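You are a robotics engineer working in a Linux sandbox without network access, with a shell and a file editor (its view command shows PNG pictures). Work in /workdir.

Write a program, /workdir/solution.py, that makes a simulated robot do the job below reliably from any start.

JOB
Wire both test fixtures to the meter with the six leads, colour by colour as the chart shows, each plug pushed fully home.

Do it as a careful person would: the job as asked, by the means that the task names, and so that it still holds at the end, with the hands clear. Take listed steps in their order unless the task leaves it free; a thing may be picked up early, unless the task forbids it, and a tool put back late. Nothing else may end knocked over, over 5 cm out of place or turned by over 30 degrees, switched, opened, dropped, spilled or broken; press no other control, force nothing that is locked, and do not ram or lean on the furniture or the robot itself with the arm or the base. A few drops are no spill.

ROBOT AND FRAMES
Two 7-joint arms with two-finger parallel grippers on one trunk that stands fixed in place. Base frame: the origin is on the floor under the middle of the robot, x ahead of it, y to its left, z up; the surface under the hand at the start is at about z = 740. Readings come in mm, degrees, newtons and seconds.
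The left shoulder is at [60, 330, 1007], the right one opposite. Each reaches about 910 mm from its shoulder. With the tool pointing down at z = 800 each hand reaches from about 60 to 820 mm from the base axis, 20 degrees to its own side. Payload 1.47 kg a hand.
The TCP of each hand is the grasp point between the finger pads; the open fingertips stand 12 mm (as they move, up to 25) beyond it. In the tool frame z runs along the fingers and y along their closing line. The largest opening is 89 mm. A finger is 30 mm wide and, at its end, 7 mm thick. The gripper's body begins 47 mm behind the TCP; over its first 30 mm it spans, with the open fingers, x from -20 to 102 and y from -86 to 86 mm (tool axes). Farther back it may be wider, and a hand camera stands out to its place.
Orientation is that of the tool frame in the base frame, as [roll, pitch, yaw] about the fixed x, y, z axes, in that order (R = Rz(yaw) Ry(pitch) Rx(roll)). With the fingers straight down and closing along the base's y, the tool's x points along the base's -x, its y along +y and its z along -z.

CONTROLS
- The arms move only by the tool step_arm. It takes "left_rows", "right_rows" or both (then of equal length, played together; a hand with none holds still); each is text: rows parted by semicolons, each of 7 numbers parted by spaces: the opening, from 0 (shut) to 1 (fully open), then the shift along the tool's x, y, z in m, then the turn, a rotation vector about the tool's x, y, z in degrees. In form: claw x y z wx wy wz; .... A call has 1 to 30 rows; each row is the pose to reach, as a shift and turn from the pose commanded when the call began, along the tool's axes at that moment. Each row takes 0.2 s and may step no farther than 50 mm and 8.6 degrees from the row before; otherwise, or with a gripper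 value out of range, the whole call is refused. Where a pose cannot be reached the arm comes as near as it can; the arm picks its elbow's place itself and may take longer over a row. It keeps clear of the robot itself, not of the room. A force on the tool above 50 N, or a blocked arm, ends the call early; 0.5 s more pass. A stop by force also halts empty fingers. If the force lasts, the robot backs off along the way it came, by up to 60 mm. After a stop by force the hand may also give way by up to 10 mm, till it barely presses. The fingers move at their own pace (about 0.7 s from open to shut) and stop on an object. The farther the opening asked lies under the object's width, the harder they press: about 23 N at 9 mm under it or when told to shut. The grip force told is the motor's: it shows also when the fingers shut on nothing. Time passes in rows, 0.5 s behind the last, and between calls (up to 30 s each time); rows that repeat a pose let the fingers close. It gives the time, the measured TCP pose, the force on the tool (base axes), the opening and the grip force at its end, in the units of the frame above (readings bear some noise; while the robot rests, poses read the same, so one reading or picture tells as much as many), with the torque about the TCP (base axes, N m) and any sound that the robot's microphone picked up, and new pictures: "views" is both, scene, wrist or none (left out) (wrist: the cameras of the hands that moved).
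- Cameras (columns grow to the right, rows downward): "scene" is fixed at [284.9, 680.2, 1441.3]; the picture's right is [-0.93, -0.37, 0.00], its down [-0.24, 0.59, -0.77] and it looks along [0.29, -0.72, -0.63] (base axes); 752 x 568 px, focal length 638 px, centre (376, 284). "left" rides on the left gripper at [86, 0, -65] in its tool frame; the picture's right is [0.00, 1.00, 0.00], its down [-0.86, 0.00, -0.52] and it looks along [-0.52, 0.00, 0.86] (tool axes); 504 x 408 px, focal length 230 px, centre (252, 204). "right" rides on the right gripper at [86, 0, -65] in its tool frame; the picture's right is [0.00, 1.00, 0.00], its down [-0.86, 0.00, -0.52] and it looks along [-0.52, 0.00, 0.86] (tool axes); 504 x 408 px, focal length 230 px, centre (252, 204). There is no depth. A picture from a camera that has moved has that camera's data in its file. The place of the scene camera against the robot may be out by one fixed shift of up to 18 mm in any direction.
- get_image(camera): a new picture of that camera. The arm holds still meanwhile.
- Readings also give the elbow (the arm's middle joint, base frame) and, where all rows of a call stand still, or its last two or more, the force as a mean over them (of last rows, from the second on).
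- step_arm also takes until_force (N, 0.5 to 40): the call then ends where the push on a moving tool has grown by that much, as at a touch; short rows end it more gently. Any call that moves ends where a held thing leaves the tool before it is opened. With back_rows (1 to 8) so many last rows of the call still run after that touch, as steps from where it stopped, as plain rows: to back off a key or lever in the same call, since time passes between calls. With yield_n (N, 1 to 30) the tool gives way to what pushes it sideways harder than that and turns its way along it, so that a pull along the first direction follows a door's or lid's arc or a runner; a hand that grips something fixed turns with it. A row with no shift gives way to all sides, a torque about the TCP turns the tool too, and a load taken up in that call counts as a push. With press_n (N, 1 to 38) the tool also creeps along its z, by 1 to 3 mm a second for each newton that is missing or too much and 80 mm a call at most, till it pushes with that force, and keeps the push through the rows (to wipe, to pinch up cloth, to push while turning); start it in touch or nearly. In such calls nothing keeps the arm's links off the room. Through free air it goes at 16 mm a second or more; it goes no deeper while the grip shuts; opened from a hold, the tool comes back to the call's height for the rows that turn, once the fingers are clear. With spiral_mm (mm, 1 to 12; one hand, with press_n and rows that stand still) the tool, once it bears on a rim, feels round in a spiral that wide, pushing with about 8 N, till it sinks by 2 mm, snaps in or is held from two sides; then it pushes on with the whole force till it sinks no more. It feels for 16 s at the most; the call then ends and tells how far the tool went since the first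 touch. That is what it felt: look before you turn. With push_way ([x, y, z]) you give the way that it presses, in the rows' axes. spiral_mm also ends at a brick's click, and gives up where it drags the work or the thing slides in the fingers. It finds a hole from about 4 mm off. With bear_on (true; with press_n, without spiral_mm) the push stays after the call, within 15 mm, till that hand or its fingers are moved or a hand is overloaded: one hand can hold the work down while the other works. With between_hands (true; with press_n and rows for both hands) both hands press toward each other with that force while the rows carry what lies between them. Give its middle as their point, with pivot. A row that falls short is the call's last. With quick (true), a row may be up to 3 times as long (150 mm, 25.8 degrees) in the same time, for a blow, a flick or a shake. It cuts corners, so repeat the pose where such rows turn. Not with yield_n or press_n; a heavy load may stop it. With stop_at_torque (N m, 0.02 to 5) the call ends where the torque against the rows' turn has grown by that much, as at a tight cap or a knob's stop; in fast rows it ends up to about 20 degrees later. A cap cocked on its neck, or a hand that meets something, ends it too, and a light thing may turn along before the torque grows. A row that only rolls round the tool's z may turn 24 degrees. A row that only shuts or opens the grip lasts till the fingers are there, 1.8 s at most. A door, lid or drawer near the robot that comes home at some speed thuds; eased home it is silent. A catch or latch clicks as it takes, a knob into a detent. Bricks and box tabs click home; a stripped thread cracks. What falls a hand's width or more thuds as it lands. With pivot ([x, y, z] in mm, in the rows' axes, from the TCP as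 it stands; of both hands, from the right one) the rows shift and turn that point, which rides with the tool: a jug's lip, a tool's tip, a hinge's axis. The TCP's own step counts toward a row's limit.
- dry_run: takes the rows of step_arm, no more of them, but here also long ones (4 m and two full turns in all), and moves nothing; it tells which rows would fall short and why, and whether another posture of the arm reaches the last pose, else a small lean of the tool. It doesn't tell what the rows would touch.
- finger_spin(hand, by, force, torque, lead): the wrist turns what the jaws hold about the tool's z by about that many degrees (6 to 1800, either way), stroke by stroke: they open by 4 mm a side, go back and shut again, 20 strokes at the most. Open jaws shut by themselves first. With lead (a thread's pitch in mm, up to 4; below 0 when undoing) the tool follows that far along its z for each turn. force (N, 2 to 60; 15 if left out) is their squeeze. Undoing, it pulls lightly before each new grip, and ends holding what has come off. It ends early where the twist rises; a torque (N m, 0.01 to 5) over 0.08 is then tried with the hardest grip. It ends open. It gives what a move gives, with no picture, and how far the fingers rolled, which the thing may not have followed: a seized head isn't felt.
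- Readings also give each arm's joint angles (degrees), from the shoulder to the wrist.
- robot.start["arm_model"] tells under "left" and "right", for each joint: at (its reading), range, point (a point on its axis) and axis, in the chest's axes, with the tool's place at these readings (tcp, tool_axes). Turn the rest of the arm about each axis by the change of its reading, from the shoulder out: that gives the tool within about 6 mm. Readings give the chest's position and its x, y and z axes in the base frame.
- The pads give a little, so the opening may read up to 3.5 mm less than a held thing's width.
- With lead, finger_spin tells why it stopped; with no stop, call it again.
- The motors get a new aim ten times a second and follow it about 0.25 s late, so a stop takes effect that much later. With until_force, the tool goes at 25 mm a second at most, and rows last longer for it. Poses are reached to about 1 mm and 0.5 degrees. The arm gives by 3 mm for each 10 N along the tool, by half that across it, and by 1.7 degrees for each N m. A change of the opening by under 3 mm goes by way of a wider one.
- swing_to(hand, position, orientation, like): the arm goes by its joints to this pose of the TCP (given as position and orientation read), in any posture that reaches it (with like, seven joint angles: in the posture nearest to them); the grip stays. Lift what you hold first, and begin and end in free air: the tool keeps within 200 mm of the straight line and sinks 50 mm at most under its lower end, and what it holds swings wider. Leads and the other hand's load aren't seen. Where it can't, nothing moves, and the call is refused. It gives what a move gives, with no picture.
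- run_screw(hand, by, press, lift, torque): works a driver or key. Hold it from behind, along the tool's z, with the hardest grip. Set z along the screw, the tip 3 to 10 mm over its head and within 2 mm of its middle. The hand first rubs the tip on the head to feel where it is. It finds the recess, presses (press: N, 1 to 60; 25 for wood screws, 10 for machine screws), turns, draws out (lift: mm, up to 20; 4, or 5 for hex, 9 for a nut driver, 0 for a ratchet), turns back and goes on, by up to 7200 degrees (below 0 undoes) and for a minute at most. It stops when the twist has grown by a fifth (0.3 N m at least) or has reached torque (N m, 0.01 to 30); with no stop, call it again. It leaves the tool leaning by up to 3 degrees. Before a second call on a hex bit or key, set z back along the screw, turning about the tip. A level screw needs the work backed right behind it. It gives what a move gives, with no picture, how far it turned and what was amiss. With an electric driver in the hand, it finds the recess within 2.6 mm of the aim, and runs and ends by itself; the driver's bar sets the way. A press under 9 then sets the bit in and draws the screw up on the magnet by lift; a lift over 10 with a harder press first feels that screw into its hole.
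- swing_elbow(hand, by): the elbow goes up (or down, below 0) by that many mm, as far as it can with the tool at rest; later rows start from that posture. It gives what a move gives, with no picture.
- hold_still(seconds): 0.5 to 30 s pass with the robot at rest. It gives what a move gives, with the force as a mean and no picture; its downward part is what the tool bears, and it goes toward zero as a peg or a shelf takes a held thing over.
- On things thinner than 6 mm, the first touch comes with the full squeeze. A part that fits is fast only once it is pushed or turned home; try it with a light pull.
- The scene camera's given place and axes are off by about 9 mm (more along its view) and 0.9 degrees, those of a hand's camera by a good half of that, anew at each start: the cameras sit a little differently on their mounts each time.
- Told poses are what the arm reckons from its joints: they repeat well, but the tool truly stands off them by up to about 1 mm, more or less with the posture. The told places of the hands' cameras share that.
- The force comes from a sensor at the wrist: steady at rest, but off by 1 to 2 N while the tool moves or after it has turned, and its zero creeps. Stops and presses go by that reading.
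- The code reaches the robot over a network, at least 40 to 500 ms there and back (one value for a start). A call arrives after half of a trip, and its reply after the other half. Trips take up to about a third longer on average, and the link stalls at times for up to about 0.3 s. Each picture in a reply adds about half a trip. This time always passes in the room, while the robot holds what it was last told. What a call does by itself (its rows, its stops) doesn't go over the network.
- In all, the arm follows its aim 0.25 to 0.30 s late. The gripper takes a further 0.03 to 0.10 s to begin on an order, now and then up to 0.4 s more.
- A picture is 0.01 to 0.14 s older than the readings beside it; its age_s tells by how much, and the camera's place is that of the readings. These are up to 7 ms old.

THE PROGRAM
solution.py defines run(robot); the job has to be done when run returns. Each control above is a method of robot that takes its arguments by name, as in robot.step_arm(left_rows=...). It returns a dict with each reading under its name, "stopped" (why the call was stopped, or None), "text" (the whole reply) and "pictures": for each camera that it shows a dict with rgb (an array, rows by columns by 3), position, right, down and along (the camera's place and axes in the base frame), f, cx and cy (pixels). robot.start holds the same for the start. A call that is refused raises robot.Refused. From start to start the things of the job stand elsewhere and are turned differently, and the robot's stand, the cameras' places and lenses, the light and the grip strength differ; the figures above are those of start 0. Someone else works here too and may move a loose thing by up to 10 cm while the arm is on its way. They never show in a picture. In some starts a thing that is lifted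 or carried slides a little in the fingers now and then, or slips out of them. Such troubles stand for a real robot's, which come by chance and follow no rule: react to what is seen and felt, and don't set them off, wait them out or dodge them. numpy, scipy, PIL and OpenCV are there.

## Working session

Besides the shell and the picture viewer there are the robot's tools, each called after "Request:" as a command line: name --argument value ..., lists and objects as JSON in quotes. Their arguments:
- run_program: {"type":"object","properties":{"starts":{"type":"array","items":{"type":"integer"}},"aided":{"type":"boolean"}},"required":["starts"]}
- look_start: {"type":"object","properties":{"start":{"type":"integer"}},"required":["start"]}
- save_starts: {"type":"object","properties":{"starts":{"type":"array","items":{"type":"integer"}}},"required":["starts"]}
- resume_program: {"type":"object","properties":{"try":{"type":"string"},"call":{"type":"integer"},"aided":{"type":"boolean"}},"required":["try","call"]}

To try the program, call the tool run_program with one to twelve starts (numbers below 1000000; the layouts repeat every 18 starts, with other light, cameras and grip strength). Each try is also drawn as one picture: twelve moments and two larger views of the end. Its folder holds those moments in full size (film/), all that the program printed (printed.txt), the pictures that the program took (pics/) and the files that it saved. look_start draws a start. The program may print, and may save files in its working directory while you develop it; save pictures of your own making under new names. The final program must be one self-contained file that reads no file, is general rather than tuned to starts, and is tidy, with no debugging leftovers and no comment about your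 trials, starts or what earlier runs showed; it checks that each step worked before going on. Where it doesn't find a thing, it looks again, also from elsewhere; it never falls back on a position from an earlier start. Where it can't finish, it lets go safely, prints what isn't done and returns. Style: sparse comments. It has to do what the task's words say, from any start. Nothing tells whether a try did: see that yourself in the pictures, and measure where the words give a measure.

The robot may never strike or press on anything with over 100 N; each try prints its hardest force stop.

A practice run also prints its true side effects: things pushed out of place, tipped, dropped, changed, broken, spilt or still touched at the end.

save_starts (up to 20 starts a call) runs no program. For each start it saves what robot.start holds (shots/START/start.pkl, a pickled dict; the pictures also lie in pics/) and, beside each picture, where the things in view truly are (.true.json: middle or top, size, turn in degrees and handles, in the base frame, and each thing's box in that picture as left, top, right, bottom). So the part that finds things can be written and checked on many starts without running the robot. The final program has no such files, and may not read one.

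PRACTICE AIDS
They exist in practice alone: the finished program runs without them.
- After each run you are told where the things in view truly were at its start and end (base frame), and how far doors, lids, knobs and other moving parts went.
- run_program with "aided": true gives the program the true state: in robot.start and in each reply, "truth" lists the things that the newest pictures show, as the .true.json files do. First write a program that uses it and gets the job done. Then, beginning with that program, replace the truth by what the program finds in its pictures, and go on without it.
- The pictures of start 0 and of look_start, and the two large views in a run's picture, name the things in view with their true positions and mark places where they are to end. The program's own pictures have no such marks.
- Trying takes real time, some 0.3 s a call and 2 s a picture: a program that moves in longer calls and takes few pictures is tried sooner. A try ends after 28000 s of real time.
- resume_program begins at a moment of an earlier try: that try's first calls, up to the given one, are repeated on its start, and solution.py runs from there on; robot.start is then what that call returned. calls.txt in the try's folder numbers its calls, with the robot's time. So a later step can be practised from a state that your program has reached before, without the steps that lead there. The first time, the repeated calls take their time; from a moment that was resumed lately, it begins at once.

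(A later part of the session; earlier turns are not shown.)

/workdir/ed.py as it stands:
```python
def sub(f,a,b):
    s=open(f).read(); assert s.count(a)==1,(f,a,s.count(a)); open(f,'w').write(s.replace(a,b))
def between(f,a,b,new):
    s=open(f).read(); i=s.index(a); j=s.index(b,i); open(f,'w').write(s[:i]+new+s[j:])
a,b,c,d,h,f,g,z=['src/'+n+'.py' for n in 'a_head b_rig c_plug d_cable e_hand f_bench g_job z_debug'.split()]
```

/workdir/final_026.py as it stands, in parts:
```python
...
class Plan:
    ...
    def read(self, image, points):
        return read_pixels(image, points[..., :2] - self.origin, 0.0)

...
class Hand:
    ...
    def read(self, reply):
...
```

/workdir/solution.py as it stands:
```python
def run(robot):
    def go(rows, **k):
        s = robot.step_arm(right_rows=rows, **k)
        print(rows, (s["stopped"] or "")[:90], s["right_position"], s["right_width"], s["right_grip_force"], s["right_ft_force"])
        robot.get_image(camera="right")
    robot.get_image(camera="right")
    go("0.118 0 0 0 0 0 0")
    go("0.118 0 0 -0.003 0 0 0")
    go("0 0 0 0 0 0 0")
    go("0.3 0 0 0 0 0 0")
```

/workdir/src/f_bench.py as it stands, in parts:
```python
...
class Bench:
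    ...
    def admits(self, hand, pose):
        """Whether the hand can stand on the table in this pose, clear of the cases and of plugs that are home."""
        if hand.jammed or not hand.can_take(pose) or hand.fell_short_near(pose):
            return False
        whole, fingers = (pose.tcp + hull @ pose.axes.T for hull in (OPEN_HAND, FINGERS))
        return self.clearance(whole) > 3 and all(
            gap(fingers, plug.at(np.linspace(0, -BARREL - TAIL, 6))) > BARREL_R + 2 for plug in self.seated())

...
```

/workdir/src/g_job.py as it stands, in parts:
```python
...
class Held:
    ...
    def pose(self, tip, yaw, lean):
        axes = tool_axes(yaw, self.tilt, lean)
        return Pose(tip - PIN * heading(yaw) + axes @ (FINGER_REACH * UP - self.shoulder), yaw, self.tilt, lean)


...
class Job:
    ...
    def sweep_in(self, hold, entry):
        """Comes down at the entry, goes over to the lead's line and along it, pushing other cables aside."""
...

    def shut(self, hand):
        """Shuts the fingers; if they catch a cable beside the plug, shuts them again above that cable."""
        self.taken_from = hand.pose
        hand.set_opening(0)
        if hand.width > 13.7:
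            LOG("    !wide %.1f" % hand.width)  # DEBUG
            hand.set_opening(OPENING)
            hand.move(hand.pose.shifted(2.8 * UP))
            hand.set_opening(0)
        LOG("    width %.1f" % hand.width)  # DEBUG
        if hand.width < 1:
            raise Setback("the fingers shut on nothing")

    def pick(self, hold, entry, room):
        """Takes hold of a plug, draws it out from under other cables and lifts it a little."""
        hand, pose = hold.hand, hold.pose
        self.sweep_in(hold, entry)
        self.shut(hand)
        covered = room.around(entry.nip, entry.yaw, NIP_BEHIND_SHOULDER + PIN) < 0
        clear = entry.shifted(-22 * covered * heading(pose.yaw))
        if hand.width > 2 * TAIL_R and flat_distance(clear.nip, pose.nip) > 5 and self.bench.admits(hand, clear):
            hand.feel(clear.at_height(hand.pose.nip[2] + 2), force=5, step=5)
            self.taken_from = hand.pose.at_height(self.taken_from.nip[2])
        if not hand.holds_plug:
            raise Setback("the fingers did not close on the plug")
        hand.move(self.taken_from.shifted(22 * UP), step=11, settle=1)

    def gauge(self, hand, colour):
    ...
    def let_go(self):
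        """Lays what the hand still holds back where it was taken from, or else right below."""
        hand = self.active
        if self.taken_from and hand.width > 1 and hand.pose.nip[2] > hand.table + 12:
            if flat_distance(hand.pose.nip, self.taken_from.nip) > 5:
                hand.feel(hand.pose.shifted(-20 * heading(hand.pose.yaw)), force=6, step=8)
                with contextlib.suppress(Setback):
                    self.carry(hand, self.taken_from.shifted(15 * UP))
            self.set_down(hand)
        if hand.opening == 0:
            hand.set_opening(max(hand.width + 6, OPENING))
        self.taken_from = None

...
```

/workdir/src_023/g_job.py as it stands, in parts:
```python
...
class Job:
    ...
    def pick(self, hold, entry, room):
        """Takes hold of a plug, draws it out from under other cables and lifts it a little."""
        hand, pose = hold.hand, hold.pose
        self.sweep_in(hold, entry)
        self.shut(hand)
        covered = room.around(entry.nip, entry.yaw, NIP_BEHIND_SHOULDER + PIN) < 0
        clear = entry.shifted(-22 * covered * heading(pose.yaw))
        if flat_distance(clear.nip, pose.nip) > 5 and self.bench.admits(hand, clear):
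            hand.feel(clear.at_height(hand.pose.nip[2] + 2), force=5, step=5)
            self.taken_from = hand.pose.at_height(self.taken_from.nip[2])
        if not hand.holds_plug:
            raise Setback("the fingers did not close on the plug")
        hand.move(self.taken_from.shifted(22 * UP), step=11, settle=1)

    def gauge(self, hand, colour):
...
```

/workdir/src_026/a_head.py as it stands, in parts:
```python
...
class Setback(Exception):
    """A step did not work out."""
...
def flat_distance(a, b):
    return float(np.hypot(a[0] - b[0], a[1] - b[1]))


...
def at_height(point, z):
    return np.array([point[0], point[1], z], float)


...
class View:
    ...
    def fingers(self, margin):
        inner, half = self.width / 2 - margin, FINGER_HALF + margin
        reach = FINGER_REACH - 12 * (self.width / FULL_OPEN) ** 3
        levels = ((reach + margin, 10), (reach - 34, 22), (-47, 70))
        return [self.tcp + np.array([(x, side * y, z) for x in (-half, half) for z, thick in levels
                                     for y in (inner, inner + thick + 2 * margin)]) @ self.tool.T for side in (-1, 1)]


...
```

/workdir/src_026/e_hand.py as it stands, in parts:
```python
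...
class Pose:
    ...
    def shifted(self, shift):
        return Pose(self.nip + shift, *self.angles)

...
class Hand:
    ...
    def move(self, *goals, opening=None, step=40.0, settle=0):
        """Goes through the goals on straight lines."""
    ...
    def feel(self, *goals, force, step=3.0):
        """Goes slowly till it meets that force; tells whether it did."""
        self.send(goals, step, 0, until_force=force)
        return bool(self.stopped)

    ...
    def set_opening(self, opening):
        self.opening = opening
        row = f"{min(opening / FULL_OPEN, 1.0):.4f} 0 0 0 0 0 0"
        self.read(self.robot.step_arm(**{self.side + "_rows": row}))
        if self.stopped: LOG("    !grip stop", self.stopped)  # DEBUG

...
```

Request:
resume_program --try "016_start40" --call 200

```text
start 40: the program ran to its end; ended at 374 s after 9 calls; force stops 0; side effects: red test lead b is still touched; picture: runs/031_start40/film.png
truly, at the start (base frame, mm): red test lead middle [433.0, 331.0, 743.0]; red plug middle [567.0, 359.0, 746.0], turned -92.0 degrees; red plug middle [565.0, 295.0, 746.0], turned -92.0 degrees; black test lead middle [425.0, 57.0, 743.0]; black plug middle [561.0, 89.0, 746.0], turned -90.0 degrees; black plug middle [553.0, 29.0, 746.0], turned -87.0 degrees; yellow test lead middle [375.0, 201.0, 743.0]; yellow plug middle [499.0, 256.0, 746.0], turned -79.0 degrees; yellow plug middle [511.0, 193.0, 746.0], turned -79.0 degrees; yellow test lead middle [424.0, -17.0, 743.0]; yellow plug middle [559.0, -18.0, 746.0], turned -101.0 degrees; yellow plug middle [546.0, -82.0, 746.0], turned -108.0 degrees; black test lead middle [410.0, -406.0, 743.0]; black plug middle [511.0, -314.0, 746.0], turned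 -61.0 degrees; black plug middle [541.0, -370.0, 746.0], turned -61.0 degrees; red test lead middle [374.0, -206.0, 743.0]
truly, at the end (base frame, mm): red test lead middle [433.0, 331.0, 743.0]; red plug middle [567.0, 359.0, 746.0], turned -92.0 degrees; red plug middle [565.0, 295.0, 746.0], turned -92.0 degrees; black test lead middle [445.0, -19.0, 743.0]; black plug middle [554.0, 89.0, 747.0], turned -62.0 degrees; black plug middle [560.0, 2.0, 747.0], turned -47.0 degrees; yellow test lead middle [375.0, 201.0, 743.0]; yellow plug middle [499.0, 256.0, 746.0], turned -79.0 degrees; yellow plug middle [511.0, 193.0, 746.0], turned -79.0 degrees; yellow test lead middle [465.0, -142.0, 751.0]; yellow plug middle [548.0, -28.0, 746.0], turned -67.0 degrees; yellow plug middle [620.0, -195.0, 782.0], turned -105.0 degrees; black test lead middle [508.0, -129.0, 764.0]; black plug middle [606.0, -49.0, 782.0], turned -95.0 degrees; red test lead middle [493.0, -117.0, 760.0]; red plug middle [609.0, -13.0, 782.0], turned -95.0 degrees
0.118 0 0 0 0 0 0  [505.2, -44.9, 767.5] 11.2 2.9 [-0.1, 0.0, -0.1]
0.118 0 0 -0.003 0 0 0  [505.1, -45.0, 769.5] 11.2 2.9 [-0.1, -0.4, -0.2]
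0 0 0 0 0 0 0  [505.1, -44.9, 769.6] 2.8 27.6 [-0.2, -0.3, 0.1]
0.3 0 0 0 0 0 0  [505.1, -45.0, 770.9] 26.8 0.0 [-0.2, 0.0, 0.1]
```

```bash
cd /workdir && cp final_026.py solution.py && python3 - <<'E'
import glob,re
for f in sorted(glob.glob('runs/0*/log.txt')):
    for blk in open(f).read().split('== ')[1:]:
        if '!wide' in blk:
            print(f[5:-8],'SHIFT'*('shift:' in blk),re.findall(r'touch at (\S+)',blk),re.findall(r'wide \S+',blk),re.findall(r'\] +width (\S+)',blk),re.findall(r'grip .*est-true(.*)',blk),re.findall(r'probe (\[.*?\])',blk),re.findall(r'SETBACK (.{0,32})',blk))
E
```

```text
(no output)
```

```bash
cd /workdir && grep -l "!wide\|wide" runs/*/log.txt runs/*/printed.txt | head; python3 - <<'E'
from ed import *
between(g,'    def shut(self, hand):','    def pick(','''    def shut(self, hold):
        """Shuts the fingers. A plug is first held lightly and eased off the table, lest it wedge under them."""
        hand = hold.hand
        self.taken_from = hand.pose
        if not hold.on_cable:
            hand.set_opening(2 * BARREL_R - 2.5)
            LOG("    light %.1f" % hand.width, hand.force, hand.pose.nip - self.taken_from.nip)  # DEBUG
            if hand.width < 2 * BARREL_R - 1:
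                raise Setback("the fingers did not close on the plug")
            hand.move(hand.pose.shifted(3 * UP))
        hand.set_opening(0)
        LOG("    width %.1f" % hand.width)  # DEBUG
        if not (hand.width > 1 if hold.on_cable else hand.holds_plug):
            raise Setback("the fingers got no hold")

''')
sub(g,'''        self.sweep_in(hold, entry)
        self.shut(hand)
''','''        self.sweep_in(hold, entry)
        self.shut(hold)
''')
sub(g,'self.shut(hand)','self.shut(hold)')
sub(g,'''        if hand.width > 2 * TAIL_R and flat_distance(clear.nip, pose.nip) > 5 and self.bench.admits(hand, clear):
            hand.feel(clear.at_height(hand.pose.nip[2] + 2), force=5, step=5)
            self.taken_from = hand.pose.at_height(self.taken_from.nip[2])
        if not hand.holds_plug:
            raise Setback("the fingers did not close on the plug")
        hand.move(self.taken_from.shifted(22 * UP), step=11, settle=1)
''','''        if flat_distance(clear.nip, pose.nip) > 5 and self.bench.admits(hand, clear):
            hand.feel(clear.at_height(hand.pose.nip[2]), force=5, step=5)
            self.taken_from = hand.pose.at_height(self.taken_from.nip[2])
        hand.move(self.taken_from.shifted(22 * UP), step=11, settle=1)
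        if not hand.holds_plug:
            raise Setback("the plug slipped out")
''')
sub(g,'''        if hand.opening == 0:
            hand.set_opening(max''','''        if hand.opening < 2 * BARREL_R:
            hand.set_opening(max''')
E
./build.sh; grep -n "set_down" -A4 src/g_job.py | head -8; cat dig.py | head -30
```

```text
1720 solution.py
286:    def set_down(self, hand):
287-        hand.feel(hand.pose.at_height(self.taken_from.nip[2] + 0.5), force=4, step=5)
288-        hand.set_opening(hand.width + 8)
289-        self.taken_from = None
290-
--
335:        self.set_down(hand)
336-        self.come_clear(hand)
import sys,glob,re
# digest: only the episodes that were not plain
for run in sorted(glob.glob('runs/'+sys.argv[1])):
    print('#####',run);txt=open(run+'/log.txt').read().split('\n');eps=[[]]
    for l in txt:
        if ' == ' in l: eps.append([])
        eps[-1].append(l)
    for e in eps:
        if any(re.search(r'!|shift' + ('' if len(sys.argv)>2 else r'|entry \[.*[1-9]'),l) for l in e):
            for l in e:
                if re.search(r'==|!|shift|regrip|entry' ,l): print(re.sub(r' +',' ',l)[:170])
                elif re.search(r'touch at|\]  +width',l): print('   ',l.split()[2][0]+l.split()[-1],end='')
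            print()
```

Request:
run_program --starts '[95,113,98,112,136,81,87,93,86,90,116,130]'

```text
start 95: the program ran to its end; ended at 684 s after 351 calls; force stops 0; side effects: none; picture: runs/032_start95/film.png
truly, at the start (base frame, mm): red test lead middle [425.0, 166.0, 742.0]; red plug middle [561.0, 175.0, 746.0], turned -100.0 degrees; red plug middle [550.0, 112.0, 746.0], turned -100.0 degrees; black test lead middle [474.0, -89.0, 743.0]; black plug middle [588.0, -13.0, 746.0], turned -70.0 degrees; black plug middle [610.0, -74.0, 746.0], turned -70.0 degrees; yellow test lead middle [530.0, 148.0, 744.0]; yellow plug middle [662.0, 161.0, 746.0], turned -96.0 degrees; yellow plug middle [655.0, 97.0, 746.0], turned -96.0 degrees; yellow test lead middle [533.0, -108.0, 745.0]; yellow plug middle [670.0, -139.0, 746.0], turned -129.0 degrees; yellow plug middle [630.0, -189.0, 746.0], turned -129.0 degrees; black test lead middle [412.0, -390.0, 742.0]; black plug middle [541.0, -348.0, 746.0], turned -80.0 degrees; black plug middle [547.0, -411.0, 746.0], turned -85.0 degrees; red test lead middle [504.0, -350.0, 743.0]
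truly, at the end (base frame, mm): red test lead middle [594.0, 120.0, 759.0]; red plug middle [706.0, 212.0, 782.0], turned -78.0 degrees; red plug middle [722.0, 16.0, 782.0], turned -91.0 degrees; black test lead middle [595.0, 62.0, 762.0]; black plug middle [713.0, 177.0, 782.0], turned -78.0 degrees; black plug middle [722.0, -20.0, 782.0], turned -91.0 degrees; yellow test lead middle [599.0, 51.0, 760.0]; yellow plug middle [721.0, 141.0, 782.0], turned -78.0 degrees; yellow plug middle [721.0, -56.0, 782.0], turned -91.0 degrees; yellow test lead middle [594.0, -252.0, 760.0]; yellow plug middle [719.0, -200.0, 782.0], turned -91.0 degrees; yellow plug middle [724.0, -283.0, 782.0], turned -99.0 degrees; black test lead middle [592.0, -237.0, 762.0]; black plug middle [720.0, -164.0, 782.0], turned -91.0 degrees; black plug middle [718.0, -319.0, 782.0], turned -99.0 degrees; red test lead middle [598.0, -238.0, 760.0]
All twelve plugs are home.

start 113: the program did not end by itself; ended at 247 s after 151 calls; force stops 0; side effects: the physics blew up; picture: runs/032_start113/film.png
truly, at the start (base frame, mm): red test lead middle [425.0, 166.0, 742.0]; red plug middle [561.0, 175.0, 746.0], turned -100.0 degrees; red plug middle [550.0, 112.0, 746.0], turned -100.0 degrees; black test lead middle [474.0, -89.0, 743.0]; black plug middle [588.0, -13.0, 746.0], turned -70.0 degrees; black plug middle [610.0, -74.0, 746.0], turned -70.0 degrees; yellow test lead middle [530.0, 148.0, 744.0]; yellow plug middle [662.0, 161.0, 746.0], turned -96.0 degrees; yellow plug middle [655.0, 97.0, 746.0], turned -96.0 degrees; yellow test lead middle [533.0, -108.0, 745.0]; yellow plug middle [670.0, -139.0, 746.0], turned -129.0 degrees;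 yellow plug middle [630.0, -189.0, 746.0], turned -129.0 degrees; black test lead middle [412.0, -390.0, 742.0]; black plug middle [541.0, -348.0, 746.0], turned -80.0 degrees; black plug middle [547.0, -411.0, 746.0], turned -85.0 degrees; red test lead middle [504.0, -350.0, 743.0]

start 98: the program ran to its end; ended at 673 s after 356 calls; force stops 0; side effects: none; picture: runs/032_start98/film.png
truly, at the start (base frame, mm): red test lead middle [446.0, 117.0, 743.0]; red plug middle [552.0, 202.0, 746.0], turned -64.0 degrees; red plug middle [580.0, 145.0, 746.0], turned -67.0 degrees; black test lead middle [429.0, -87.0, 743.0]; black plug middle [565.0, -93.0, 746.0], turned -106.0 degrees; black plug middle [547.0, -154.0, 746.0], turned -106.0 degrees; yellow test lead middle [377.0, 54.0, 743.0]; yellow plug middle [511.0, 29.0, 746.0], turned -112.0 degrees; yellow plug middle [484.0, -30.0, 746.0], turned -115.0 degrees; yellow test lead middle [401.0, -194.0, 743.0]; yellow plug middle [535.0, -220.0, 746.0], turned -115.0 degrees; yellow plug middle [508.0, -278.0, 746.0], turned -115.0 degrees; black test lead middle [401.0, -456.0, 743.0]; black plug middle [536.0, -441.0, 746.0], turned -98.0 degrees; black plug middle [528.0, -505.0, 746.0], turned -98.0 degrees; red test lead middle [355.0, -374.0, 743.0]
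truly, at the end (base frame, mm): red test lead middle [522.0, -28.0, 761.0]; red plug middle [619.0, 82.0, 782.0], turned -80.0 degrees; red plug middle [611.0, -83.0, 782.0], turned -91.0 degrees; black test lead middle [504.0, -63.0, 761.0]; black plug middle [626.0, 47.0, 782.0], turned -80.0 degrees; black plug middle [610.0, -119.0, 782.0], turned -91.0 degrees; yellow test lead middle [497.0, -79.0, 759.0]; yellow plug middle [632.0, 11.0, 782.0], turned -80.0 degrees; yellow plug middle [609.0, -154.0, 782.0], turned -91.0 degrees; yellow test lead middle [498.0, -319.0, 759.0]; yellow plug middle [607.0, -298.0, 782.0], turned -91.0 degrees; yellow plug middle [615.0, -422.0, 782.0], turned -89.0 degrees; black test lead middle [491.0, -370.0, 762.0]; black plug middle [607.0, -263.0, 782.0], turned -91.0 degrees; black plug middle [617.0, -458.0, 782.0], turned -88.0 degrees; red test lead middle [502.0, -361.0, 762.0]
All twelve plugs are home.

start 112: the program ran to its end; ended at 1022 s after 465 calls; force stops 0; side effects: none; picture: runs/032_start112/film.png
truly, at the start (base frame, mm): red test lead middle [433.0, 331.0, 743.0]; red plug middle [567.0, 359.0, 746.0], turned -92.0 degrees; red plug middle [565.0, 295.0, 746.0], turned -92.0 degrees; black test lead middle [425.0, 57.0, 743.0]; black plug middle [561.0, 89.0, 746.0], turned -90.0 degrees; black plug middle [553.0, 29.0, 746.0], turned -87.0 degrees; yellow test lead middle [375.0, 201.0, 743.0]; yellow plug middle [499.0, 256.0, 746.0], turned -79.0 degrees; yellow plug middle [511.0, 193.0, 746.0], turned -79.0 degrees; yellow test lead middle [424.0, -17.0, 743.0]; yellow plug middle [559.0, -18.0, 746.0], turned -101.0 degrees; yellow plug middle [546.0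, -82.0, 746.0], turned -108.0 degrees; black test lead middle [410.0, -406.0, 743.0]; black plug middle [510.0, -314.0, 746.0], turned -61.0 degrees; black plug middle [541.0, -370.0, 746.0], turned -61.0 degrees; red test lead middle [374.0, -206.0, 743.0]
truly, at the end (base frame, mm): red test lead middle [502.0, 221.0, 761.0]; red plug middle [634.0, 298.0, 782.0], turned -94.0 degrees; red plug middle [621.0, 130.0, 782.0], turned -95.0 degrees; black test lead middle [559.0, 109.0, 780.0]; black plug middle [631.0, 262.0, 782.0], turned -93.0 degrees; black plug middle [618.0, 94.0, 782.0], turned -95.0 degrees; yellow test lead middle [498.0, 153.0, 757.0]; yellow plug middle [629.0, 226.0, 782.0], turned -94.0 degrees; yellow plug middle [615.0, 58.0, 782.0], turned -95.0 degrees; yellow test lead middle [515.0, -79.0, 764.0]; yellow plug middle [603.0, -85.0, 782.0], turned -96.0 degrees; yellow plug middle [619.0, -196.0, 782.0], turned -105.0 degrees; black test lead middle [517.0, -116.0, 771.0]; black plug middle [606.0, -49.0, 782.0], turned -95.0 degrees; black plug middle [610.0, -230.0, 782.0], turned -105.0 degrees; red test lead middle [491.0, -126.0, 760.0]
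All twelve plugs are home.

start 136: the program ran to its end; ended at 699 s after 416 calls; force stops 0; side effects: none; picture: runs/032_start136/film.png
truly, at the start (base frame, mm): red test lead middle [420.0, 307.0, 743.0]; red plug middle [557.0, 315.0, 746.0], turned -100.0 degrees; red plug middle [545.0, 252.0, 746.0], turned -100.0 degrees; black test lead middle [410.0, 45.0, 743.0]; black plug middle [546.0, 62.0, 746.0], turned -97.0 degrees; black plug middle [538.0, -2.0, 746.0], turned -97.0 degrees; yellow test lead middle [311.0, 90.0, 742.0]; yellow plug middle [446.0, 108.0, 746.0], turned -96.0 degrees; yellow plug middle [439.0, 44.0, 746.0], turned -96.0 degrees; yellow test lead middle [411.0, -41.0, 743.0]; yellow plug middle [547.0, -39.0, 746.0], turned -103.0 degrees; yellow plug middle [533.0, -101.0, 746.0], turned -103.0 degrees; black test lead middle [430.0, -395.0, 743.0]; black plug middle [555.0, -366.0, 746.0], turned -94.0 degrees; black plug middle [570.0, -424.0, 746.0], turned -89.0 degrees; red test lead middle [438.0, -314.0, 743.0]
truly, at the end (base frame, mm): red test lead middle [473.0, 153.0, 761.0]; red plug middle [603.0, 241.0, 782.0], turned -89.0 degrees; red plug middle [592.0, 71.0, 782.0], turned -85.0 degrees; black test lead middle [475.0, 109.0, 761.0]; black plug middle [604.0, 205.0, 782.0], turned -89.0 degrees; black plug middle [595.0, 36.0, 782.0], turned -85.0 degrees; yellow test lead middle [477.0, 92.0, 760.0]; yellow plug middle [605.0, 169.0, 782.0], turned -89.0 degrees; yellow plug middle [598.0, 0.0, 782.0], turned -85.0 degrees; yellow test lead middle [514.0, -248.0, 757.0]; yellow plug middle [610.0, -144.0, 782.0], turned -85.0 degrees; yellow plug middle [609.0, -257.0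, 782.0], turned -93.0 degrees; black test lead middle [504.0, -215.0, 767.0]; black plug middle [607.0, -108.0, 782.0], turned -85.0 degrees; black plug middle [608.0, -293.0, 782.0], turned -93.0 degrees; red test lead middle [524.0, -181.0, 771.0]
All twelve plugs are home.

start 81: the program ran to its end; ended at 539 s after 337 calls; force stops 0; side effects: none; picture: runs/032_start81/film.png
truly, at the start (base frame, mm): red test lead middle [373.0, 336.0, 743.0]; red plug middle [512.0, 331.0, 746.0], turned -102.0 degrees; red plug middle [490.0, 272.0, 746.0], turned -105.0 degrees; black test lead middle [417.0, 0.0, 743.0]; black plug middle [550.0, 29.0, 746.0], turned -91.0 degrees; black plug middle [549.0, -35.0, 746.0], turned -91.0 degrees; yellow test lead middle [391.0, 237.0, 743.0]; yellow plug middle [520.0, 196.0, 746.0], turned -118.0 degrees; yellow plug middle [488.0, 140.0, 746.0], turned -124.0 degrees; yellow test lead middle [414.0, -83.0, 743.0]; yellow plug middle [550.0, -75.0, 746.0], turned -100.0 degrees; yellow plug middle [539.0, -138.0, 746.0], turned -100.0 degrees; black test lead middle [335.0, -294.0, 743.0]; black plug middle [467.0, -319.0, 746.0], turned -112.0 degrees; black plug middle [450.0, -363.0, 746.0], turned -104.0 degrees; red test lead middle [430.0, -295.0, 743.0]
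truly, at the end (base frame, mm): red test lead middle [480.0, 162.0, 762.0]; red plug middle [590.0, 268.0, 782.0], turned -90.0 degrees; red plug middle [614.0, 72.0, 782.0], turned -92.0 degrees; black test lead middle [480.0, 119.0, 761.0]; black plug middle [590.0, 232.0, 782.0], turned -89.0 degrees; black plug middle [613.0, 36.0, 782.0], turned -92.0 degrees; yellow test lead middle [479.0, 103.0, 760.0]; yellow plug middle [590.0, 196.0, 782.0], turned -90.0 degrees; yellow plug middle [612.0, 0.0, 782.0], turned -92.0 degrees; yellow test lead middle [488.0, -210.0, 756.0]; yellow plug middle [607.0, -144.0, 782.0], turned -92.0 degrees; yellow plug middle [622.0, -273.0, 782.0], turned -95.0 degrees; black test lead middle [492.0, -208.0, 761.0]; black plug middle [608.0, -108.0, 782.0], turned -92.0 degrees; black plug middle [619.0, -309.0, 782.0], turned -95.0 degrees; red test lead middle [503.0, -210.0, 760.0]
All twelve plugs are home.

start 87: the program ran to its end; ended at 748 s after 382 calls; force stops 0; side effects: none; picture: runs/032_start87/film.png
truly, at the start (base frame, mm): red test lead middle [338.0, 383.0, 743.0]; red plug middle [472.0, 405.0, 746.0], turned -94.0 degrees; red plug middle [467.0, 342.0, 746.0], turned -94.0 degrees; black test lead middle [321.0, 96.0, 743.0]; black plug middle [456.0, 115.0, 746.0], turned -96.0 degrees; black plug middle [449.0, 51.0, 746.0], turned -96.0 degrees; yellow test lead middle [346.0, 190.0, 743.0]; yellow plug middle [479.0, 218.0, 746.0], turned -92.0 degrees; yellow plug middle [477.0, 154.0, 746.0], turned -92.0 degrees; yellow test lead middle [401.0, -17.0, 743.0]; yellow plug middle [535.0, 8.0, 746.0], turned -93.0 degrees; yellow plug middle [531.0, -56.0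, 746.0], turned -93.0 degrees; black test lead middle [316.0, -273.0, 743.0]; black plug middle [451.0, -255.0, 746.0], turned -96.0 degrees; black plug middle [445.0, -318.0, 746.0], turned -96.0 degrees; red test lead middle [393.0, -161.0, 743.0]
truly, at the end (base frame, mm): red test lead middle [477.0, 200.0, 767.0]; red plug middle [571.0, 313.0, 782.0], turned -79.0 degrees; red plug middle [574.0, 123.0, 782.0], turned -90.0 degrees; black test lead middle [453.0, 171.0, 759.0]; black plug middle [578.0, 278.0, 782.0], turned -79.0 degrees; black plug middle [573.0, 87.0, 782.0], turned -90.0 degrees; yellow test lead middle [457.0, 144.0, 759.0]; yellow plug middle [585.0, 242.0, 782.0], turned -79.0 degrees; yellow plug middle [573.0, 51.0, 782.0], turned -90.0 degrees; yellow test lead middle [451.0, -167.0, 757.0]; yellow plug middle [573.0, -93.0, 782.0], turned -90.0 degrees; yellow plug middle [562.0, -218.0, 782.0], turned -86.0 degrees; black test lead middle [449.0, -148.0, 758.0]; black plug middle [573.0, -57.0, 782.0], turned -90.0 degrees; black plug middle [565.0, -254.0, 782.0], turned -85.0 degrees; red test lead middle [464.0, -156.0, 761.0]
All twelve plugs are home.

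start 93: the program ran to its end; ended at 623 s after 374 calls; force stops 0; side effects: none; picture: runs/032_start93/film.png
truly, at the start (base frame, mm): red test lead middle [498.0, 415.0, 743.0]; red plug middle [629.0, 378.0, 746.0], turned -119.0 degrees; red plug middle [598.0, 322.0, 746.0], turned -119.0 degrees; black test lead middle [506.0, 75.0, 743.0]; black plug middle [633.0, 123.0, 746.0], turned -81.0 degrees; black plug middle [641.0, 59.0, 746.0], turned -88.0 degrees; yellow test lead middle [476.0, 180.0, 743.0]; yellow plug middle [592.0, 251.0, 746.0], turned -72.0 degrees; yellow plug middle [612.0, 190.0, 746.0], turned -72.0 degrees; yellow test lead middle [486.0, 7.0, 743.0]; yellow plug middle [622.0, 8.0, 746.0], turned -102.0 degrees; yellow plug middle [607.0, -55.0, 746.0], turned -103.0 degrees; black test lead middle [506.0, -298.0, 743.0]; black plug middle [638.0, -253.0, 746.0], turned -80.0 degrees; black plug middle [638.0, -317.0, 746.0], turned -86.0 degrees; red test lead middle [504.0, -261.0, 743.0]
truly, at the end (base frame, mm): red test lead middle [590.0, 225.0, 761.0]; red plug middle [708.0, 330.0, 782.0], turned -91.0 degrees; red plug middle [715.0, 124.0, 782.0], turned -93.0 degrees; black test lead middle [589.0, 186.0, 761.0]; black plug middle [707.0, 294.0, 782.0], turned -90.0 degrees; black plug middle [714.0, 88.0, 782.0], turned -92.0 degrees; yellow test lead middle [588.0, 155.0, 760.0]; yellow plug middle [707.0, 258.0, 782.0], turned -90.0 degrees; yellow plug middle [712.0, 52.0, 782.0], turned -93.0 degrees; yellow test lead middle [588.0, -132.0, 760.0]; yellow plug middle [706.0, -92.0, 782.0], turned -93.0 degrees; yellow plug middle [727.0, -189.0, 782.0], turned -97.0 degrees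; black test lead middle [592.0, -125.0, 759.0]; black plug middle [707.0, -56.0, 782.0], turned -93.0 degrees; black plug middle [723.0, -225.0, 782.0], turned -97.0 degrees; red test lead middle [600.0, -133.0, 762.0]
All twelve plugs are home.

start 86: the program ran to its end; ended at 631 s after 353 calls; force stops 0; side effects: none; picture: runs/032_start86/film.png
truly, at the start (base frame, mm): red test lead middle [467.0, 272.0, 744.0]; red plug middle [572.0, 359.0, 746.0], turned -64.0 degrees; red plug middle [599.0, 302.0, 746.0], turned -64.0 degrees; black test lead middle [472.0, 61.0, 743.0]; black plug middle [606.0, 87.0, 746.0], turned -92.0 degrees; black plug middle [601.0, 23.0, 746.0], turned -96.0 degrees; yellow test lead middle [533.0, 267.0, 743.0]; yellow plug middle [663.0, 223.0, 746.0], turned -125.0 degrees; yellow plug middle [626.0, 169.0, 746.0], turned -117.0 degrees; yellow test lead middle [490.0, -29.0, 743.0]; yellow plug middle [620.0, -29.0, 746.0], turned -106.0 degrees; yellow plug middle [616.0, -91.0, 746.0], turned -111.0 degrees; black test lead middle [388.0, -188.0, 739.0]; black plug middle [524.0, -178.0, 746.0], turned -99.0 degrees; black plug middle [513.0, -241.0, 746.0], turned -100.0 degrees; red test lead middle [512.0, -236.0, 743.0]
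truly, at the end (base frame, mm): red test lead middle [585.0, 238.0, 758.0]; red plug middle [713.0, 336.0, 782.0], turned -97.0 degrees; red plug middle [696.0, 128.0, 782.0], turned -86.0 degrees; black test lead middle [584.0, 196.0, 761.0]; black plug middle [708.0, 300.0, 782.0], turned -97.0 degrees; black plug middle [699.0, 92.0, 782.0], turned -86.0 degrees; yellow test lead middle [584.0, 174.0, 760.0]; yellow plug middle [704.0, 264.0, 782.0], turned -97.0 degrees; yellow plug middle [701.0, 57.0, 782.0], turned -86.0 degrees; yellow test lead middle [593.0, -156.0, 759.0]; yellow plug middle [712.0, -87.0, 782.0], turned -86.0 degrees; yellow plug middle [728.0, -210.0, 782.0], turned -89.0 degrees; black test lead middle [596.0, -154.0, 761.0]; black plug middle [710.0, -51.0, 782.0], turned -86.0 degrees; black plug middle [729.0, -246.0, 782.0], turned -89.0 degrees; red test lead middle [606.0, -157.0, 762.0]
All twelve plugs are home.

start 90: the program ran to its end; ended at 601 s after 361 calls; force stops 0; side effects: none; picture: runs/032_start90/film.png
truly, at the start (base frame, mm): red test lead middle [607.0, 300.0, 743.0]; red plug middle [713.0, 386.0, 746.0], turned -64.0 degrees; red plug middle [740.0, 328.0, 746.0], turned -64.0 degrees; black test lead middle [513.0, -25.0, 743.0]; black plug middle [637.0, 31.0, 746.0], turned -79.0 degrees; black plug middle [649.0, -32.0, 746.0], turned -79.0 degrees; yellow test lead middle [521.0, 108.0, 743.0]; yellow plug middle [619.0, 203.0, 746.0], turned -59.0 degrees; yellow plug middle [652.0, 148.0, 746.0], turned -59.0 degrees; yellow test lead middle [520.0, -122.0, 743.0]; yellow plug middle [653.0, -95.0, 746.0], turned -92.0 degrees; yellow plug middle [651.0, -159.0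, 746.0], turned -92.0 degrees; black test lead middle [513.0, -353.0, 743.0]; black plug middle [648.0, -333.0, 746.0], turned -95.0 degrees; black plug middle [642.0, -396.0, 746.0], turned -95.0 degrees; red test lead middle [530.0, -240.0, 743.0]
truly, at the end (base frame, mm): red test lead middle [614.0, 157.0, 769.0]; red plug middle [718.0, 257.0, 782.0], turned -93.0 degrees; red plug middle [706.0, 77.0, 782.0], turned -93.0 degrees; black test lead middle [586.0, 128.0, 761.0]; black plug middle [715.0, 222.0, 782.0], turned -93.0 degrees; black plug middle [704.0, 41.0, 782.0], turned -93.0 degrees; yellow test lead middle [585.0, 111.0, 759.0]; yellow plug middle [713.0, 186.0, 782.0], turned -94.0 degrees; yellow plug middle [702.0, 5.0, 782.0], turned -93.0 degrees; yellow test lead middle [584.0, -198.0, 757.0]; yellow plug middle [695.0, -139.0, 782.0], turned -93.0 degrees; yellow plug middle [727.0, -236.0, 782.0], turned -93.0 degrees; black test lead middle [608.0, -191.0, 766.0]; black plug middle [697.0, -103.0, 782.0], turned -93.0 degrees; black plug middle [725.0, -272.0, 782.0], turned -93.0 degrees; red test lead middle [595.0, -190.0, 762.0]
All twelve plugs are home.

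start 116: the program ran to its end; ended at 702 s after 350 calls; force stops 0; side effects: none; picture: runs/032_start116/film.png
truly, at the start (base frame, mm): red test lead middle [446.0, 117.0, 743.0]; red plug middle [552.0, 202.0, 746.0], turned -64.0 degrees; red plug middle [580.0, 145.0, 746.0], turned -67.0 degrees; black test lead middle [429.0, -87.0, 743.0]; black plug middle [565.0, -93.0, 746.0], turned -106.0 degrees; black plug middle [547.0, -154.0, 746.0], turned -106.0 degrees; yellow test lead middle [377.0, 54.0, 743.0]; yellow plug middle [511.0, 28.0, 746.0], turned -112.0 degrees; yellow plug middle [484.0, -30.0, 746.0], turned -115.0 degrees; yellow test lead middle [401.0, -194.0, 743.0]; yellow plug middle [535.0, -220.0, 746.0], turned -115.0 degrees; yellow plug middle [508.0, -278.0, 746.0], turned -115.0 degrees; black test lead middle [401.0, -456.0, 743.0]; black plug middle [536.0, -441.0, 746.0], turned -98.0 degrees; black plug middle [528.0, -505.0, 746.0], turned -98.0 degrees; red test lead middle [355.0, -375.0, 743.0]
truly, at the end (base frame, mm): red test lead middle [526.0, -30.0, 762.0]; red plug middle [620.0, 81.0, 782.0], turned -79.0 degrees; red plug middle [611.0, -83.0, 782.0], turned -91.0 degrees; black test lead middle [506.0, -62.0, 762.0]; black plug middle [626.0, 46.0, 782.0], turned -80.0 degrees; black plug middle [610.0, -119.0, 782.0], turned -91.0 degrees; yellow test lead middle [497.0, -81.0, 759.0]; yellow plug middle [632.0, 10.0, 782.0], turned -80.0 degrees; yellow plug middle [609.0, -155.0, 782.0], turned -91.0 degrees; yellow test lead middle [498.0, -319.0, 760.0]; yellow plug middle [607.0, -299.0, 782.0], turned -91.0 degrees; yellow plug middle [615.0, -422.0, 782.0], turned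 -88.0 degrees; black test lead middle [491.0, -370.0, 762.0]; black plug middle [607.0, -263.0, 782.0], turned -91.0 degrees; black plug middle [617.0, -458.0, 782.0], turned -88.0 degrees; red test lead middle [502.0, -361.0, 761.0]
All twelve plugs are home.

start 130: the program ran to its end; ended at 837 s after 454 calls; force stops 0; side effects: none; picture: runs/032_start130/film.png
truly, at the start (base frame, mm): red test lead middle [433.0, 331.0, 743.0]; red plug middle [567.0, 359.0, 746.0], turned -92.0 degrees; red plug middle [565.0, 295.0, 746.0], turned -92.0 degrees; black test lead middle [425.0, 57.0, 743.0]; black plug middle [561.0, 89.0, 746.0], turned -90.0 degrees; black plug middle [553.0, 29.0, 746.0], turned -87.0 degrees; yellow test lead middle [375.0, 201.0, 743.0]; yellow plug middle [499.0, 256.0, 746.0], turned -79.0 degrees; yellow plug middle [511.0, 193.0, 746.0], turned -79.0 degrees; yellow test lead middle [424.0, -17.0, 743.0]; yellow plug middle [559.0, -18.0, 746.0], turned -101.0 degrees; yellow plug middle [546.0, -82.0, 746.0], turned -108.0 degrees; black test lead middle [410.0, -406.0, 743.0]; black plug middle [511.0, -314.0, 746.0], turned -61.0 degrees; black plug middle [541.0, -370.0, 746.0], turned -61.0 degrees; red test lead middle [374.0, -206.0, 743.0]
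truly, at the end (base frame, mm): red test lead middle [502.0, 226.0, 761.0]; red plug middle [634.0, 298.0, 782.0], turned -93.0 degrees; red plug middle [621.0, 130.0, 782.0], turned -95.0 degrees; black test lead middle [514.0, 182.0, 764.0]; black plug middle [618.0, 94.0, 782.0], turned -95.0 degrees; black plug middle [631.0, 262.0, 782.0], turned -93.0 degrees; yellow test lead middle [504.0, 174.0, 759.0]; yellow plug middle [629.0, 226.0, 782.0], turned -94.0 degrees; yellow plug middle [615.0, 58.0, 782.0], turned -95.0 degrees; yellow test lead middle [495.0, -103.0, 754.0]; yellow plug middle [603.0, -85.0, 782.0], turned -95.0 degrees; yellow plug middle [619.0, -196.0, 782.0], turned -105.0 degrees; black test lead middle [508.0, -126.0, 769.0]; black plug middle [606.0, -49.0, 782.0], turned -95.0 degrees; black plug middle [610.0, -231.0, 782.0], turned -105.0 degrees; red test lead middle [495.0, -139.0, 761.0]
All twelve plugs are home.
```

```bash
cd /workdir && tail -n 40 runs/032_start113/log.txt | cut -c1-260; tail -n 12 runs/032_start113/calls.txt | cut -c1-300
```

```text
[100 158]     right tilt 6 skew 0 room 1.5 entry [0. 0.]
[103 164]     touch at 0.6
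[105 166]     light 12.7 [-0.1 -0.1 -0.1] [-0.   0.2 -0. ]
[107 168]     width 12.7
[109 169]     grip [ 607.4 -266.8  768.2] yaw 15.1 pitch 0.0 score 0.93 
[112 180]     carried [ 689.3 -127.9  783.1] yaw -0.9 pitch 0.0 score 0.00 
[112 180]     slide 0.6 0.1 width 12.7
[112 180]       hole score 0.90
[114 184]     probe [11.7 -0.1 -0.4] [-2.   0.5 -1.9] tilt 6 [-0.5 -0.1  0. ] lean 0
[115 186]     push [-18.6   0.3  -2.6] [-1.5  0.  -1.4] snap
[116 186]       stands red score 0.23 out 0.0
[116 186]     pushed out 1.1367588996712686e-13
[120 191]   seen b(543,-411,5|0.98) b(604,-77,20|0.95) b(536,-348,0|0.94) b(583,-17,20|0.89)
[120 191]   plan b-411>B1:0.06 b-348>m4:0.52 b-348>B1:1.39 b-411>m4:1.45
[120 191] == black plug at fixture B2 [ 543.  -411.   746.9] 5.0
[122 195]     hover [ 548.1 -410.9  746.9] yaw 5.3 pitch 0.0 score 1.00 
[122 195]     right tilt 6 skew 0 room 34.9 entry [0. 0.]
[125 200]     touch at 0.8
[127 202]     light 12.7 [0.3 0.1 0.8] [ 0.8 -0.   0.2]
[129 204]     width 12.7
[131 205]     grip [ 546.4 -410.   768.8] yaw 5.4 pitch 0.0 score 0.82 
[134 217]     carried [ 687.2 -314.4  782. ] yaw -8.5 pitch 0.2 score 0.00 
[134 217]     slide 0.9 -0.0 width 12.7
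[134 217]       hole score 0.92
[136 221]     probe [11.  -1.4  0.4] [-2.9  0.4 -2.3] tilt 6 [-0.5  0.2  0. ] lean 0
[137 223]     push [-17.6   2.6  -2.5] [-1.3 -0.1 -1.1] snap
[138 223]       stands black score 0.43 out -0.7
[138 223]     pushed out -0.6999999999999494
[142 228]   seen b(604,-78,20|0.93) b(582,-18,20|0.88) b(582,-305,-20|0.80)
[142 228]   links [ 0.  0. 90.]
[142 228]   plan b-305>m4:0.25
[142 228] == black plug at meter B [ 582.  -305.2  746.9] -20.0
[144 231]     hover [ 588.  -306.9  746.9] yaw -18.7 pitch 0.0 score 0.63 
[144 231]     right tilt 6 skew 0 room -1.0 entry [  0. -21.]
[148 238]     touch at 3.9
[149 241]     light 13.9 [ 0.6 -0.4  1.3] [-1.2  0.3  0.2]
[151 247]     !heard ['pop']
[151 247]     !grip stop stopped in row 1: the simulation cannot go on; the commanded pose is now the measured one
[151 247]     width 59.5
[151 247]     !SETBACK the fingers got no hold
140 225.6 s step_arm
141 227.6 s step_arm
142 227.7 s get_image
143 230.6 s step_arm
144 230.7 s get_image
145 232.5 s step_arm
146 234.5 s step_arm
147 236.6 s step_arm
148 238.4 s step_arm
149 240.9 s step_arm
150 241.7 s step_arm
151 246.9 s step_arm
```

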